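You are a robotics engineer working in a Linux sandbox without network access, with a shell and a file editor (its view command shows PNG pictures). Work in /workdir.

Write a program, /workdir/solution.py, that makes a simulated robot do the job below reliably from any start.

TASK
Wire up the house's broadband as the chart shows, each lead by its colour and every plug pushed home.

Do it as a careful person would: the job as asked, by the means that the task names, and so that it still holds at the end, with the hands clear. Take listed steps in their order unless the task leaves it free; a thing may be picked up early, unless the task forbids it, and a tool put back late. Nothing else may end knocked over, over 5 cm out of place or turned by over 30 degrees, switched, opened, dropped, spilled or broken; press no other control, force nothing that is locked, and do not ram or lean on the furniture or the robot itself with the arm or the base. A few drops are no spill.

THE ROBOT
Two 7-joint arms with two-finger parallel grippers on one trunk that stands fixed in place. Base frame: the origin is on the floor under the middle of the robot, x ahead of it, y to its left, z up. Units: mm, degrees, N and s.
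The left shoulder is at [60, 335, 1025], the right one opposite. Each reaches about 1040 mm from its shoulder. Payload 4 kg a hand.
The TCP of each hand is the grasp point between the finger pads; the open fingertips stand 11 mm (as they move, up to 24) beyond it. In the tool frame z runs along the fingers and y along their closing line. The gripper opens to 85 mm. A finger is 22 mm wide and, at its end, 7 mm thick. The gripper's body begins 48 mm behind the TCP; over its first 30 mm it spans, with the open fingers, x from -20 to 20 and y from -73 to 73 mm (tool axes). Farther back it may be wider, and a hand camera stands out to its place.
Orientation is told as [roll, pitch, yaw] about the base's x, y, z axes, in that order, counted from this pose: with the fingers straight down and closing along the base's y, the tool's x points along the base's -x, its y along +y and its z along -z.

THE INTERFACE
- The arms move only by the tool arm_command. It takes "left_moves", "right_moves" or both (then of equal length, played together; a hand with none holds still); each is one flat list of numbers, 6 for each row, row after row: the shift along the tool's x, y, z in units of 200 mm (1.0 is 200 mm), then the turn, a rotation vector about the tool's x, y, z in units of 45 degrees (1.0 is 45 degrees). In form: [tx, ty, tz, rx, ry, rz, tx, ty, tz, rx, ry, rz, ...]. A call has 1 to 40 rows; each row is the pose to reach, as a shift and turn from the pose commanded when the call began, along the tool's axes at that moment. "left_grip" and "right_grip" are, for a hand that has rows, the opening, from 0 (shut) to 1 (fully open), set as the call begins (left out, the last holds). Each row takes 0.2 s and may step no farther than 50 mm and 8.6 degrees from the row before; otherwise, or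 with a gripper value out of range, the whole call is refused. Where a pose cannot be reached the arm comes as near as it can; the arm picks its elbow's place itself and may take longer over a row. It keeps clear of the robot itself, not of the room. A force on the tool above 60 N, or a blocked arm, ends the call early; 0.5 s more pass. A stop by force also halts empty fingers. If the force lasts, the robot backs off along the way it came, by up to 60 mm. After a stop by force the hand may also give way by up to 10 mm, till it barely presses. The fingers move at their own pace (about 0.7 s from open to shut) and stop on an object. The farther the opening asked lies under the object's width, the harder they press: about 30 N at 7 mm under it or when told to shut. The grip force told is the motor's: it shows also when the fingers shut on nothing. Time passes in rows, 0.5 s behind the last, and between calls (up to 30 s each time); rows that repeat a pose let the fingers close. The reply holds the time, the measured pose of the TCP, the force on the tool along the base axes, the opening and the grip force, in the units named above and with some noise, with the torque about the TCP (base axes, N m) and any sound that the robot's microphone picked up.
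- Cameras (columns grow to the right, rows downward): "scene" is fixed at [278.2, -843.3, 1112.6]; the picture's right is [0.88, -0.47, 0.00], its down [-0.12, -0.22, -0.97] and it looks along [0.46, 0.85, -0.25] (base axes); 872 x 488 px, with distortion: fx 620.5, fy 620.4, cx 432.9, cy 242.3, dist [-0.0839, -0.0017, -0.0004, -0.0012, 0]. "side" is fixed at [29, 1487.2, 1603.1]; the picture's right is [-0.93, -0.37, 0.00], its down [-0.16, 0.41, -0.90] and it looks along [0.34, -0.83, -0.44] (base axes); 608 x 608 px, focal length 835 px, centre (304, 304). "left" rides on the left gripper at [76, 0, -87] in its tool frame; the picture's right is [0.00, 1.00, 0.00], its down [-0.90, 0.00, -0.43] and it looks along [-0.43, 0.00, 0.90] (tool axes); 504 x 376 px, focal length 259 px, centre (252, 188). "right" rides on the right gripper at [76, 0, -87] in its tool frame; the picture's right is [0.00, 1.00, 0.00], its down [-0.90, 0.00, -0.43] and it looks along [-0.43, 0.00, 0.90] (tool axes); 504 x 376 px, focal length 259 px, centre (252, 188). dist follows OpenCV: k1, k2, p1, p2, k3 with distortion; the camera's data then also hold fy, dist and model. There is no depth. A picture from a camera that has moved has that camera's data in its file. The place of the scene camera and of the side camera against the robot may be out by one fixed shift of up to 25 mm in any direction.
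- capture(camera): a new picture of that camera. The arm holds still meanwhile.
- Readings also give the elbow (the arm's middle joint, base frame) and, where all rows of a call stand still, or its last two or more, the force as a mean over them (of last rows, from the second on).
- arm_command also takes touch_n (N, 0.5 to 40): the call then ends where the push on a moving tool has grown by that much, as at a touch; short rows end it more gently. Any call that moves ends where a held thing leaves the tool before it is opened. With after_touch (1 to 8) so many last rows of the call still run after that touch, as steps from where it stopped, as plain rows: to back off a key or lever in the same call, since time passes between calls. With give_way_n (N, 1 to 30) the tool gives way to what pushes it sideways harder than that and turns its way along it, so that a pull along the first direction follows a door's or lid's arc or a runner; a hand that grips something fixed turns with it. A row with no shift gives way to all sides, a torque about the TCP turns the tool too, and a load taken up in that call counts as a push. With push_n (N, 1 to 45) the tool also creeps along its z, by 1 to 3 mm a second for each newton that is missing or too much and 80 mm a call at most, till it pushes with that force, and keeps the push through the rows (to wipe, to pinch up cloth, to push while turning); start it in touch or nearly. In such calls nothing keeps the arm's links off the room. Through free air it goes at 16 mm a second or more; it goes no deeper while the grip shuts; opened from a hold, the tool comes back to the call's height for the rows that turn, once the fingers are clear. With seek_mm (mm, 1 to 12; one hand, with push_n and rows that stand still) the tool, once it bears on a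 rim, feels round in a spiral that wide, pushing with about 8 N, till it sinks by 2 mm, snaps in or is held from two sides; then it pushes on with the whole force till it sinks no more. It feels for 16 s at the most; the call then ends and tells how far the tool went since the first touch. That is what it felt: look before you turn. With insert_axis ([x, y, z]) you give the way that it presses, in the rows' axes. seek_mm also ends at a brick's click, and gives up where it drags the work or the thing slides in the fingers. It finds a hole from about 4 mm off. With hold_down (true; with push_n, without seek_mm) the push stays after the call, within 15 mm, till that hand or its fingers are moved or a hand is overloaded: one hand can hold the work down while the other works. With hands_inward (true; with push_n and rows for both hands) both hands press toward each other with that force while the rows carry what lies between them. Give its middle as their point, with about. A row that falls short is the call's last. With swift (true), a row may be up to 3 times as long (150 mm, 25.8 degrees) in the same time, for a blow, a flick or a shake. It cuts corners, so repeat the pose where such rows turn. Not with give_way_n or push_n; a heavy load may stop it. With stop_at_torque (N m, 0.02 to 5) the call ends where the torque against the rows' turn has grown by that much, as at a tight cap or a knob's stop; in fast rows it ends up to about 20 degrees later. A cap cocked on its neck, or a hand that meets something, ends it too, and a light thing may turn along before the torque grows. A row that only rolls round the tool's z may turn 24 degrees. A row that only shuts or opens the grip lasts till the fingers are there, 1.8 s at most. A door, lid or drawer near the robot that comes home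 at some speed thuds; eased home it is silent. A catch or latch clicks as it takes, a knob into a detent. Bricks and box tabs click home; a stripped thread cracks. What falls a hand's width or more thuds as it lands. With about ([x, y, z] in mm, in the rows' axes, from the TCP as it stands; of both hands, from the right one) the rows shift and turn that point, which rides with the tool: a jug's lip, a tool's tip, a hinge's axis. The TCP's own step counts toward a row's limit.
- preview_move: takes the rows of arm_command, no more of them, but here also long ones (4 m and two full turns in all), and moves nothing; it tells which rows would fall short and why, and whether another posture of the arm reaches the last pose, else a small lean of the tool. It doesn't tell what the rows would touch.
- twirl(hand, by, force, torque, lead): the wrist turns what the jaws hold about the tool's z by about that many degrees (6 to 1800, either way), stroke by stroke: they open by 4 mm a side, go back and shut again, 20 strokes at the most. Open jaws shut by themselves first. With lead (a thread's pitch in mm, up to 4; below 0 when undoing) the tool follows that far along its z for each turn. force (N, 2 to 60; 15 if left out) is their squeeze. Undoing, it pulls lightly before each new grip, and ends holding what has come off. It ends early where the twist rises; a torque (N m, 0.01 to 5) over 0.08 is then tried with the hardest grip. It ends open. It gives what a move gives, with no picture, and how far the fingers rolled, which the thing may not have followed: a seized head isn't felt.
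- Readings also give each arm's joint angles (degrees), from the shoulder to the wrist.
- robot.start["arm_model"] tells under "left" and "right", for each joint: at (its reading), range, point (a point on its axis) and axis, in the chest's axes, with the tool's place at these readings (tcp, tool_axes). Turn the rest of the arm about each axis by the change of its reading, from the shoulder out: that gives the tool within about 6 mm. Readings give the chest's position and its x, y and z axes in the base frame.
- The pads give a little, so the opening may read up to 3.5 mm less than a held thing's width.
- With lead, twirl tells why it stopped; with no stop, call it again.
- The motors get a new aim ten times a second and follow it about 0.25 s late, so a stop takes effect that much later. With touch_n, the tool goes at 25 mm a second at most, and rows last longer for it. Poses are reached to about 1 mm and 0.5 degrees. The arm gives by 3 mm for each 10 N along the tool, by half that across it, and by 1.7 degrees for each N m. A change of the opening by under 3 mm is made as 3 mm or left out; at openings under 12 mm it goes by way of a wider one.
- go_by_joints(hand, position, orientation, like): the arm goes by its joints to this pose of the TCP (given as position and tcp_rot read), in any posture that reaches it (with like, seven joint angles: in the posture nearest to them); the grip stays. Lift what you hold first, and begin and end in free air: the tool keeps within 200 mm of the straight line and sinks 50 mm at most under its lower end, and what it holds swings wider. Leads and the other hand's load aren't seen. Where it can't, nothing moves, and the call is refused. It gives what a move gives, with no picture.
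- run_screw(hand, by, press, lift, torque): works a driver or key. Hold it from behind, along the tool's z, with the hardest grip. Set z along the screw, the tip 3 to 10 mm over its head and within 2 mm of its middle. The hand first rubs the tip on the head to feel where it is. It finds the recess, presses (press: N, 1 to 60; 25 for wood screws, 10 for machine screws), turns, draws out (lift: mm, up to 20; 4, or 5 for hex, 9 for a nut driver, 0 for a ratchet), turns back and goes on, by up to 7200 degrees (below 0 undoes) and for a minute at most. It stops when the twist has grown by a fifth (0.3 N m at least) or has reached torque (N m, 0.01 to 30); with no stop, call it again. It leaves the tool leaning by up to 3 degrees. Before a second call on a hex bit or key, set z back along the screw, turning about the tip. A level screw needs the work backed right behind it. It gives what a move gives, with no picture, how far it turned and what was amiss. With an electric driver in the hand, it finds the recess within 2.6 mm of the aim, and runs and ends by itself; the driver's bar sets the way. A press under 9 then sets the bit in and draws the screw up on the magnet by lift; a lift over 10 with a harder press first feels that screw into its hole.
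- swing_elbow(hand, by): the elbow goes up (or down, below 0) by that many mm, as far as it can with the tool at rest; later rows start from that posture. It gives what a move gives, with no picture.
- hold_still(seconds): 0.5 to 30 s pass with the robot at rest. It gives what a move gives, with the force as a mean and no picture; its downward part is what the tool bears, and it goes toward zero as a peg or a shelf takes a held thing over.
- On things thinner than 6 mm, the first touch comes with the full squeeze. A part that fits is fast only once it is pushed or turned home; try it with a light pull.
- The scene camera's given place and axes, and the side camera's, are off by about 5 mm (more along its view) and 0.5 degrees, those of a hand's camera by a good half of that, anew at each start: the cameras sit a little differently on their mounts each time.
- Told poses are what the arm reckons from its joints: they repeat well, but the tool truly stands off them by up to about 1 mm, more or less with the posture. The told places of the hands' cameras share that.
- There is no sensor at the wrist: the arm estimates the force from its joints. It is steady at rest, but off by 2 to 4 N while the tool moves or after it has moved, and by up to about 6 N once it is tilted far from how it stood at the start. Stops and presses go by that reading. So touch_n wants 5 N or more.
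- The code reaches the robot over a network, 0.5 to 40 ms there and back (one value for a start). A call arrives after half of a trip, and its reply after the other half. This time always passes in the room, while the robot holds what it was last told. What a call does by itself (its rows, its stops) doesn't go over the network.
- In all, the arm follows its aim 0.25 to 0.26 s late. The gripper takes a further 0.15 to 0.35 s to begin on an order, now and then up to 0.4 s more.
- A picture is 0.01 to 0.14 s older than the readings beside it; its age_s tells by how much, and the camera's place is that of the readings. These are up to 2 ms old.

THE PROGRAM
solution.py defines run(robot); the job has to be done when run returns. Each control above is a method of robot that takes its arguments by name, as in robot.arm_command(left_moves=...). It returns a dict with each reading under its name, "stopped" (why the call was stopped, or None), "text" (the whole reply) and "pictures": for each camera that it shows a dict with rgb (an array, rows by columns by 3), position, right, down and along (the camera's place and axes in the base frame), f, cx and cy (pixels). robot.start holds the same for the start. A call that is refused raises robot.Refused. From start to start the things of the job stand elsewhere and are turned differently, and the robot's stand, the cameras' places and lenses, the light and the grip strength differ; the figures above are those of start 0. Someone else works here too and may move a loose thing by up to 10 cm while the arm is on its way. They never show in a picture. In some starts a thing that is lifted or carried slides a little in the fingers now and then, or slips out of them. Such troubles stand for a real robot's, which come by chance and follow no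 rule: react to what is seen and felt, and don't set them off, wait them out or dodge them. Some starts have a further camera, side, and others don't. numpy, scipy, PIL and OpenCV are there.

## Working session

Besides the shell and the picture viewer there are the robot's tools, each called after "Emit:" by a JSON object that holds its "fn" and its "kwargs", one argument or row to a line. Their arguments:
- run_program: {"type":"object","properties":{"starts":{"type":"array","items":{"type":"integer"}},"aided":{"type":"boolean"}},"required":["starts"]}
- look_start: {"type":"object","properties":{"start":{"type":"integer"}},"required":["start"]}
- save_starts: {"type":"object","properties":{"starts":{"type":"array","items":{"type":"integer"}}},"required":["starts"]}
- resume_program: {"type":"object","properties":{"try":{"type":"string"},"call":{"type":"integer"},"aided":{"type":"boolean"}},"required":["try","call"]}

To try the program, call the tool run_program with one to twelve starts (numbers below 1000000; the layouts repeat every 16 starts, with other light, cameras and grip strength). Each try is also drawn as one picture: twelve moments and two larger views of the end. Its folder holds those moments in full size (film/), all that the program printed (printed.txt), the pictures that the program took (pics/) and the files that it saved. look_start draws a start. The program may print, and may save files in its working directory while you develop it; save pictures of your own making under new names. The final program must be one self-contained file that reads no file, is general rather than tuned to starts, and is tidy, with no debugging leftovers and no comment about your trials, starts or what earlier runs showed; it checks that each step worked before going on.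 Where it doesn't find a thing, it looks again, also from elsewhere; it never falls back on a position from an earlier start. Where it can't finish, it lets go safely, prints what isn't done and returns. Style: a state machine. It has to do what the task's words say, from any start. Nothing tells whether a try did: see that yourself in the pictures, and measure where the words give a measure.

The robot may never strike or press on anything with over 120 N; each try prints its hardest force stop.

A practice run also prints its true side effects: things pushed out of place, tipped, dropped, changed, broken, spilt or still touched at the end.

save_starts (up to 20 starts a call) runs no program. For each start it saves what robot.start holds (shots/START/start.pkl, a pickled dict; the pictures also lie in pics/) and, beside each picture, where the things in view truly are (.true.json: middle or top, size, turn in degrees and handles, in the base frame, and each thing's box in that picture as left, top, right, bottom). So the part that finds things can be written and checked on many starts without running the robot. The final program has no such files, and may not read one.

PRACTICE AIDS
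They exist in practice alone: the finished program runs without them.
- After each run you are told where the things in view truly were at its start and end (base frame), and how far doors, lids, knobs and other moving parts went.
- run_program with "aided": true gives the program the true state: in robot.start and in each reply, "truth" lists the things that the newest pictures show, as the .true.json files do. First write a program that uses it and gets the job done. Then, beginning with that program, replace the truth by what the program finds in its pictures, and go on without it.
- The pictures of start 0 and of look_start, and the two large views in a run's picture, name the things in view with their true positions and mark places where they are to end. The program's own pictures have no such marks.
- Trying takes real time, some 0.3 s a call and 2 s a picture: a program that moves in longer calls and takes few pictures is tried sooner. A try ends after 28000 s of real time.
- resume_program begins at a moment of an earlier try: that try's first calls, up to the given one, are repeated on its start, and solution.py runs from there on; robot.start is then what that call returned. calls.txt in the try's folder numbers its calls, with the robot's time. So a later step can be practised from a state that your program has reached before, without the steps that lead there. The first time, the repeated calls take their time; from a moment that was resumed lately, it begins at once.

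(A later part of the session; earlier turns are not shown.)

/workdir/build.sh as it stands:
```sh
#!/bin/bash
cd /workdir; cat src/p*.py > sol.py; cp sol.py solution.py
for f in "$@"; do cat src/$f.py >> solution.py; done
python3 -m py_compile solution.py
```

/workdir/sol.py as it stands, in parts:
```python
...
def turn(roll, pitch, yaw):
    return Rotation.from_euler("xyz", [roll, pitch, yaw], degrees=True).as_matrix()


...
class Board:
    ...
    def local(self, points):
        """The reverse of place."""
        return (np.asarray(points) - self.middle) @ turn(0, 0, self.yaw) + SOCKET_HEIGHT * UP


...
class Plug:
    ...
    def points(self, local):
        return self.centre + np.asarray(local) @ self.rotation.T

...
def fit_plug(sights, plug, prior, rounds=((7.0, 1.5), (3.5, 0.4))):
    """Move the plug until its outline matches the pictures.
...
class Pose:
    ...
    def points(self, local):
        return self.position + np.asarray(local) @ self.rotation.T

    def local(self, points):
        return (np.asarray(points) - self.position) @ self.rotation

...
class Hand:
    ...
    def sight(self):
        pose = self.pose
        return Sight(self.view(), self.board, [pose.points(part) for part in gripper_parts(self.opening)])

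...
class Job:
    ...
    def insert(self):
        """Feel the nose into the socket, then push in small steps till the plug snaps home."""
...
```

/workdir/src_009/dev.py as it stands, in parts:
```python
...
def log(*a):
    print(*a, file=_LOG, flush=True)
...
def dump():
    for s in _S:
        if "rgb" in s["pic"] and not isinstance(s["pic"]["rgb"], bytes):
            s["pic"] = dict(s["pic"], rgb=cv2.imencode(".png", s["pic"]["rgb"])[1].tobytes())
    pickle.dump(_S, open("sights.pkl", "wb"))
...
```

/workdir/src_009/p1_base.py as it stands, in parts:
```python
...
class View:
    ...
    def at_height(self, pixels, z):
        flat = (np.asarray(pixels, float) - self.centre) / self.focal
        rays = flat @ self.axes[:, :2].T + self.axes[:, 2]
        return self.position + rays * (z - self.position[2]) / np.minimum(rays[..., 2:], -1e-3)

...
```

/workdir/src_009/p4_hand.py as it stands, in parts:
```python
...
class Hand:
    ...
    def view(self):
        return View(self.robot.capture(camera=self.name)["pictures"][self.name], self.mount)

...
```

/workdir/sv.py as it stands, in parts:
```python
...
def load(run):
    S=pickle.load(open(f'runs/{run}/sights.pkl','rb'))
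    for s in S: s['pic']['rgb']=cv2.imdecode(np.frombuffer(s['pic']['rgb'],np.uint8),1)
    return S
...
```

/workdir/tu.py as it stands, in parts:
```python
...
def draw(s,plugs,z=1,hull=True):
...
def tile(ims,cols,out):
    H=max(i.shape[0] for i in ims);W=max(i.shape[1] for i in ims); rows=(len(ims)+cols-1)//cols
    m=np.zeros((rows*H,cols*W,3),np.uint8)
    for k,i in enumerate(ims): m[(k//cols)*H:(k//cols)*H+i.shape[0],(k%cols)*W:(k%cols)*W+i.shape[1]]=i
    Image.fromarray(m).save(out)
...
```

View /workdir/view/a.png

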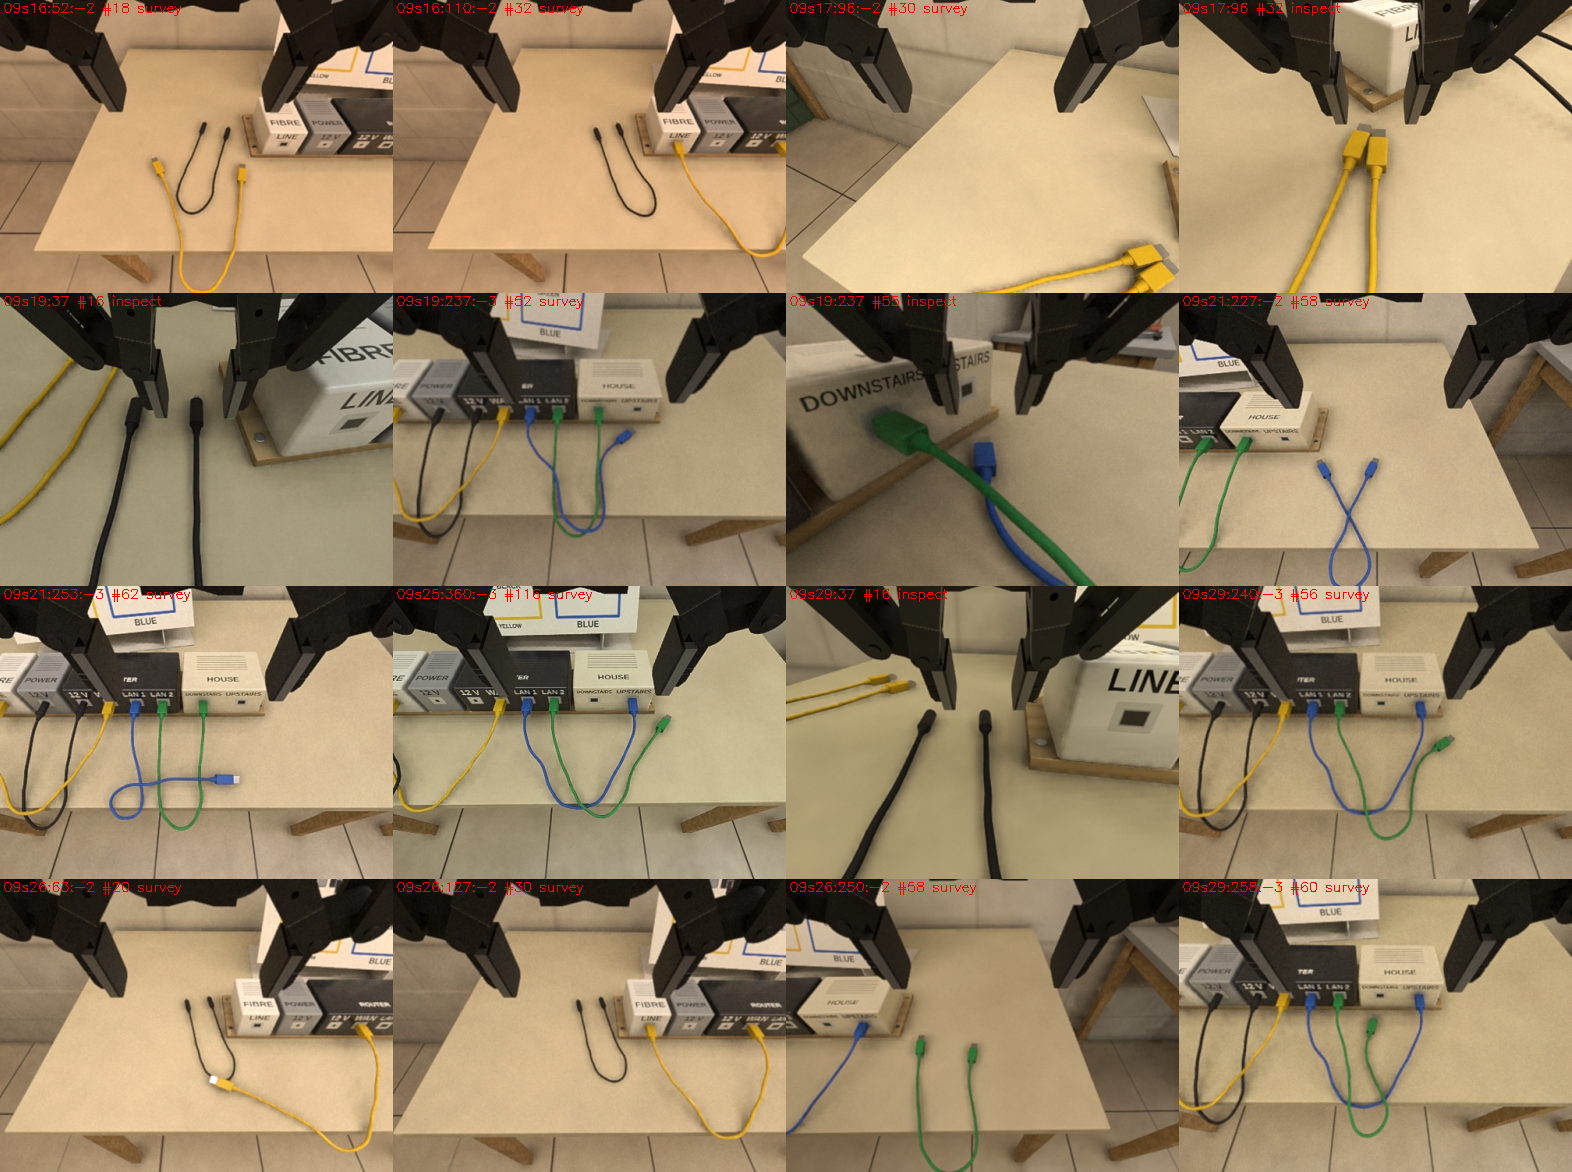

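```bash
cd /workdir && ./build.sh && cat > t_held.py <<'E'
from sv import *
import sol,re,os
rows=[]
for r in sorted(glob.glob('runs/009_*')):
    S=load(r[5:]); 
    H=[l for l in open(r+'/log.txt') if l.startswith('HELD')]
    C=[s for s in S if s['state']=='carry']
    for s,l in zip(C,H):
        v=list(map(float,re.findall(r'-?\d+\.\d*',l))); f=Plug(*s['fits'][-1]); si,pose=sight(s)
        exp=Plug(f.colour,pose.points(pose.local(f.centre)-v[:3]),f.yaw,f.pitch-v[3])
        T=[t for t in s['truth'] if t['name']==f.colour+' plug']; t=min(T,key=lambda t:np.linalg.norm(t['centre']-f.centre))
        s=dict(s,truth=None); rows.append((r[-2:],s,exp,t))
pickle.dump(rows,open('view/held.pkl','wb')); print(len(rows))
E
python3 t_held.py; cat > t_held2.py <<'E'
from sv import *
rows=pickle.load(open('view/held.pkl','rb'))
out=[]
for r,s,exp,t in rows:
    si,pose=sight(s); tp=90-t['tilt']
    tc=np.array(t['centre'])-turn(0,tp,0)@[(-.6 if exp.colour=='black' else 1.3),0,0]; tc[2]+=si.board.table-740; tc[0]+=si.board.middle[0]-680
    def prior(p): return [*((p.centre-exp.centre)/4),(p.yaw-exp.yaw)/.05,p.roll/.05,(p.pitch-exp.pitch)/15]
    q=fit_plug([si],exp,prior,rounds=((7,1.5),(4,.6),(3.5,.4)))
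    e=(tc-exp.centre); m=q.centre-exp.centre
    out.append([exp.colour=='black',e[0],e[2],tp-exp.pitch,m[0],m[2],q.pitch-exp.pitch,q.quality])
    if abs(tp-exp.pitch)>2.5 or abs(q.pitch-exp.pitch)>4 or np.hypot(m[0],m[2])>2.5 or np.hypot(e[0],e[2])>2.2: print(r,exp.colour[:3],'true',np.array([e[0],e[2],tp-exp.pitch]),'fit',np.array([m[0],m[2],q.pitch-exp.pitch]),round(q.quality,2))
o=np.array(out)
for b in (0,1):
    k=o[(o[:,0]==b)&(abs(o[:,3])<2.5)]; print(b,len(k),'true mean',k[:,1:4].mean(0),k[:,1:4].std(0),'fit mean',k[:,4:7].mean(0),k[:,4:7].std(0))
E
python3 t_held2.py
python3 - <<'E'
import sys; sys.path.insert(0,'/workdir')
from sv import *
rows=pickle.load(open('view/held.pkl','rb'))
rows.sort(key=lambda r:-abs(90-r[3]['tilt']-r[2].pitch))
ims=[]
for r,s,exp,t in rows[:6]+rows[-6:]:
    si,_=sight(s); im=draw(si,[exp],3,True)[3*130:3*300,3*192:3*312]; im=np.ascontiguousarray(im[::-1,::-1]); cv2.putText(im,f"{r} dp {90-t['tilt']-exp.pitch:.0f}",(3,14),0,.55,(255,0,0),2); ims.append(cv2.resize(im,None,fx=.7,fy=.7,interpolation=cv2.INTER_AREA))
tile(ims,6,'view/a.png')
E
```

```text
96
16 bla true [ 0.3 -2.2 -1.4] fit [ 1.  -2.1 -4. ] 0.97
16 blu true [-1.1  0.6  0.2] fit [ 1.2 -2.4 -1.6] 0.84
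17 blu true [  0.1  -3.8 -25.5] fit [  0.8  -4.1 -17.8] 0.93
19 yel true [ 0.6 -0.3 -3. ] fit [ 0.7 -0.2 -1.9] 0.96
19 gre true [ -1.2   0.3 -14.1] fit [  3.3  -4.2 -16.5] 0.91
19 blu true [-1.   1.  -0.5] fit [ 2.  -3.8  0.2] 0.86
20 yel true [0.6 0.7 3.9] fit [ 2.3 -1.2  4.7] 0.91
21 bla true [ 2.3 -0.4  0. ] fit [ 0.3  3.7 -6.7] 0.96
21 bla true [ 1.6  2.1 -0.6] fit [ 1.   3.8 -2.5] 0.97
21 bla true [ 0.  -1.3 -1.1] fit [-2.8  4.5 -6.5] 0.96
21 yel true [ 0.1 -0.3 -3.8] fit [-1.4  0.7 -2.9] 0.96
21 gre true [-0.6  0.1 -0. ] fit [ 2.6 -2.3 -0.9] 0.93
21 blu true [  1.3  -2.1 -17. ] fit [  1.9  -2.2 -15.4] 0.94
21 blu true [-0.8 -1.2 -0.2] fit [ 1.9 -4.7  1.5] 0.83
22 gre true [-0.3  1.5  3.1] fit [ 1.5 -1.4  3. ] 0.89
23 yel true [  5.7  -1.5 -11.5] fit [ 2.4  1.7 -6.4] 0.96
25 yel true [-2.2 -0.1 -4.1] fit [-0.9 -1.8 -4. ] 0.97
25 blu true [-0.2 -0.3 -3.9] fit [-0.6 -0.7 -2.3] 0.91
25 gre true [-0.7 -0.2 -2.8] fit [-0.3 -0.8 -2.3] 0.93
26 yel true [-1.2  2.1 -7.8] fit [ 0.  -0.1 -7.4] 0.97
26 bla true [ 0.6 -0.7  0.2] fit [ 2.1 -1.6 -1.5] 0.98
26 bla true [ 0.3 -0.2 -0.6] fit [ 2.8 -2.2 -2.3] 0.97
26 gre true [-1.5  0.7 -2.7] fit [ 0.8 -0.7 -1.8] 0.94
26 gre true [-0.9 -0.  -0.3] fit [ 1.6 -2.1  1.5] 0.87
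28 gre true [-1.  -1.4 -5. ] fit [ 0.1 -1.9 -3.8] 0.86
29 bla true [ 0.8 -2.2 -1.6] fit [ 1.4 -1.8 -4. ] 0.98
29 yel true [ 1.7 -0.8 -3.9] fit [ 1.5 -1.2 -3. ] 0.97
30 yel true [ 0.7 -0.5 -0.2] fit [ 1.9 -1.6  0.3] 0.95
30 gre true [-0.3 -0.6 -5.6] fit [ 0.7 -2.1 -3.6] 0.92
30 gre true [-1.2 -0.1  0.2] fit [ 2.2 -4.2 -0.1] 0.82
0 57 true mean [-0.4  0.  -0.2] [0.6 0.5 0.6] fit mean [ 0.4 -1.1  0.1] [0.8 1.1 0.9]
1 23 true mean [ 0.1 -0.2 -0.3] [0.9 0.9 0.5] fit mean [ 0.7  0.5 -2.9] [1.3 1.8 1.4]
```

View /workdir/view/a.png

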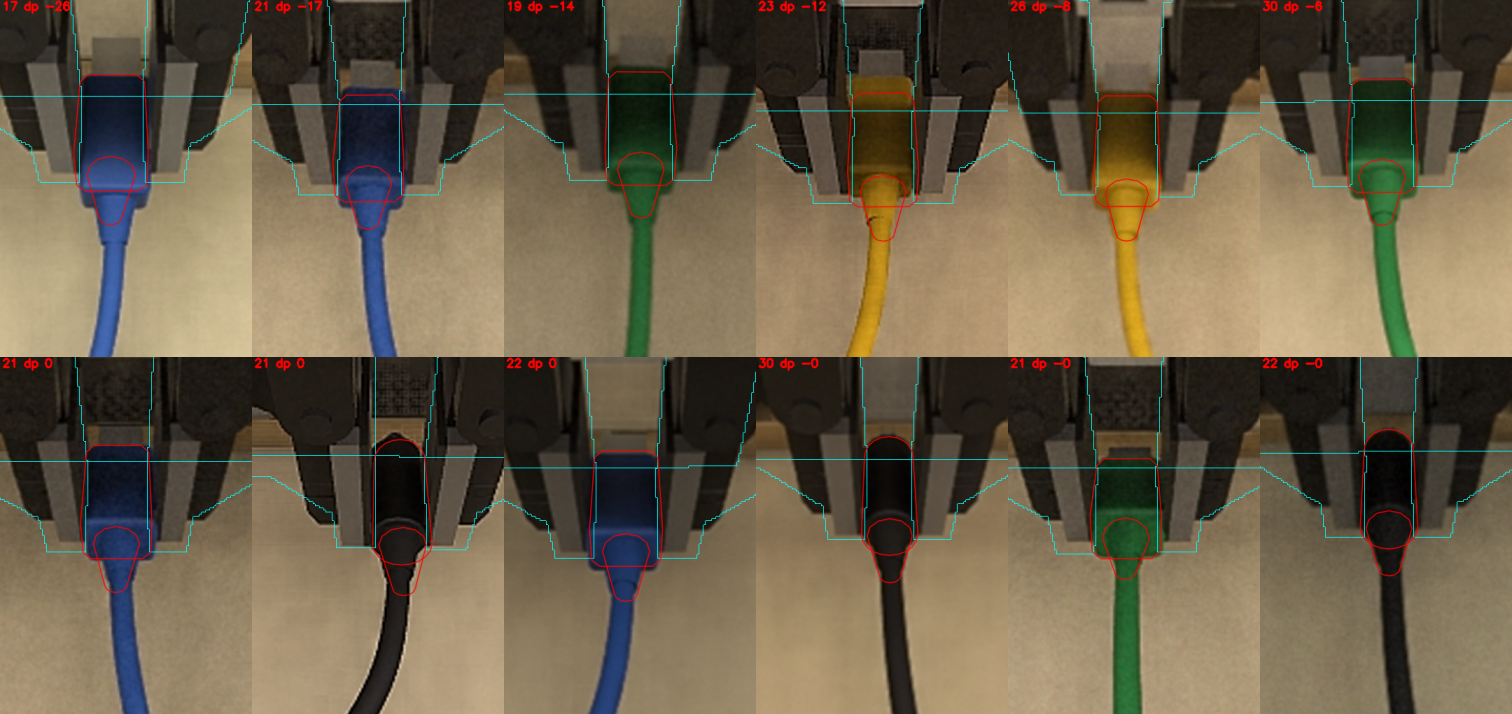

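```bash
cd /workdir && cat > t_held2.py <<'E'
from sv import *
import sys
rows=pickle.load(open('view/held.pkl','rb'))
for sp,sr in ((15,.3),):
  out=[]
  for r,s,exp,t in rows:
    si,pose=sight(s); tp=90-t['tilt']
    tc=np.array(t['centre'])-turn(0,tp,0)@[(-.6 if exp.colour=='black' else 1.3),0,0]; tc[2]+=si.board.table-740; tc[0]+=si.board.middle[0]-680
    piv=[-3,0,2]; P=exp.points(piv); ray=(P-si.view.position)/np.linalg.norm(P-si.view.position)
    def prior(p): return [(p.points(piv)-P)@ray/.02,(p.yaw-exp.yaw)/.05,p.roll/.05,(p.pitch-exp.pitch)/sp]
    q=fit_plug([si],exp,prior,rounds=((7,1.5),(4,.6),(3.5,.4)))
    e=(tc-exp.centre); m=q.centre-exp.centre
    nose=[26,0,0]; ze=Plug('',tc,0,tp).points(nose)[2]
    out.append([exp.colour=='black',e[0],e[2],tp-exp.pitch,m[0],m[2],q.pitch-exp.pitch,q.quality,exp.points(nose)[2]-ze,q.points(nose)[2]-ze])
    if abs(tp-exp.pitch)>2.5 or abs(q.pitch-exp.pitch)>4 or np.hypot(m[0],m[2])>1.8 or np.hypot(e[0],e[2])>2.2: print(r,exp.colour[:3],'true',np.array([e[0],e[2],tp-exp.pitch]),'fit',np.array([m[0],m[2],q.pitch-exp.pitch]),round(q.quality,2))
  o=np.array(out)
  for b in (0,1):
    k=o[(o[:,0]==b)&(abs(o[:,3])<2.5)]; print(b,len(k),'true mean',k[:,1:4].mean(0),k[:,1:4].std(0),'fit mean',k[:,4:7].mean(0),k[:,4:7].std(0),'nose err',k[:,8:].mean(0),k[:,8:].std(0))
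E
python3 t_held2.py
cat > t_cross.py <<'E'
from sv import *
def under(sight):
    out={}
    hidden=cv2.dilate((sight.fingers|sight.boxes).astype(np.uint8),np.ones((9,9)))>0
    r,c=np.mgrid[0:376,0:504]; d,o,_=np.moveaxis(sight.board.local(sight.view.at_height(np.dstack([c,r]),sight.board.table)),-1,0)
    ok=~hidden&(d>-172)&(abs(o)<630)&(d<np.where(abs(o)<290,-8,260))
    for a,m in sight.colours.items():
        gap=cv2.morphologyEx(m,cv2.MORPH_CLOSE,np.ones((9,9)))-m
        for b,n in sight.colours.items():
            if a!=b:
                v=(np.minimum(gap,n)*ok); v=v[v>.3].sum()
                if v>.5: out[a[:3]+'<'+b[:3]]=round(float(v),1)
    return out
ims=[]
for r in sorted(glob.glob('runs/009_*'))+['runs/008_start2']:
    S=load(r[5:]); done=set()
    for i,s in enumerate(S):
        if s['state']=='survey' and s['hand'] not in done:
            done.add(s['hand']); print(r[-2:],s['hand'][0],under(sight(s)[0]),under(sight(S[i+1])[0]))
E
python3 t_cross.py
```

```text
16 bla true [ 0.3 -2.2 -1.4] fit [-0.3 -0.3 -3.6] 0.97
17 blu true [  0.1  -3.8 -25.5] fit [ -1.5  -1.3 -12.4] 0.93
19 yel true [ 0.6 -0.3 -3. ] fit [ 0.3  0.2 -1.6] 0.96
19 gre true [ -1.2   0.3 -14.1] fit [-0.4 -0.2 -9.4] 0.9
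20 yel true [0.6 0.7 3.9] fit [0.7 0.6 6.5] 0.91
21 bla true [ 2.3 -0.4  0. ] fit [  2.    1.9 -10.2] 0.96
21 bla true [ 1.6  2.1 -0.6] fit [ 2.4  2.2 -4.8] 0.97
21 bla true [ 0.  -1.3 -1.1] fit [  0.4   0.6 -13.4] 0.95
21 yel true [ 0.1 -0.3 -3.8] fit [-0.4 -0.4 -4. ] 0.96
21 blu true [  1.3  -2.1 -17. ] fit [ -0.    0.  -11.9] 0.93
22 gre true [-0.3  1.5  3.1] fit [0.2 0.1 4.8] 0.89
23 yel true [  5.7  -1.5 -11.5] fit [ 2.1  2.  -5.9] 0.96
25 yel true [-2.2 -0.1 -4.1] fit [-1.4 -1.3 -3.2] 0.96
25 blu true [-0.2 -0.3 -3.9] fit [-0.6 -0.6 -2.2] 0.91
25 gre true [-0.7 -0.2 -2.8] fit [-0.6 -0.5 -2.1] 0.93
26 yel true [-1.2  2.1 -7.8] fit [-0.1  0.  -7.1] 0.97
26 gre true [-1.5  0.7 -2.7] fit [ 0.1  0.1 -0.8] 0.94
28 gre true [-1.  -1.4 -5. ] fit [-0.9 -0.9 -2.3] 0.86
29 bla true [ 0.8 -2.2 -1.6] fit [-0.1 -0.1 -2.6] 0.98
29 yel true [ 1.7 -0.8 -3.9] fit [ 0.2  0.2 -1.9] 0.97
30 gre true [-0.3 -0.6 -5.6] fit [-0.6 -0.6 -1.8] 0.91
0 57 true mean [-0.4  0.  -0.2] [0.6 0.5 0.6] fit mean [-0.3 -0.3  0.9] [0.3 0.3 1.2] nose err [-0.1 -0.8] [0.5 0.7]
1 23 true mean [ 0.1 -0.2 -0.3] [0.9 0.9 0.5] fit mean [ 0.7  0.6 -3.4] [0.6 0.6 2.8] nose err [0.  2.2] [0.8 1.7]
16 l {} {}
16 r {'bla<yel': 10.9} {}
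17 l {'yel<bla': 5.4, 'bla<yel': 9.2} {'bla<yel': 2.1}
17 r {} {}
19 l {} {}
19 r {} {}
20 l {} {'bla<yel': 1.3}
20 r {'bla<yel': 6.4} {}
21 l {'yel<bla': 4.8} {'bla<yel': 2.0}
21 r {} {}
22 l {} {}
22 r {'blu<gre': 1.5} {}
23 l {} {}
23 r {'yel<bla': 14.3, 'bla<yel': 3.8} {}
25 l {'yel<bla': 5.5, 'bla<yel': 3.7} {'yel<bla': 3.2}
25 r {'yel<bla': 9.9, 'bla<yel': 10.4} {}
26 l {} {}
26 r {} {}
28 l {} {}
28 r {} {}
29 l {} {}
29 r {} {}
30 l {} {}
30 r {'bla<blu': 1.2} {}
t2 l {'yel<bla': 0.6, 'bla<yel': 3.1} {'yel<bla': 2.9, 'bla<yel': 8.9}
t2 r {} {}
```

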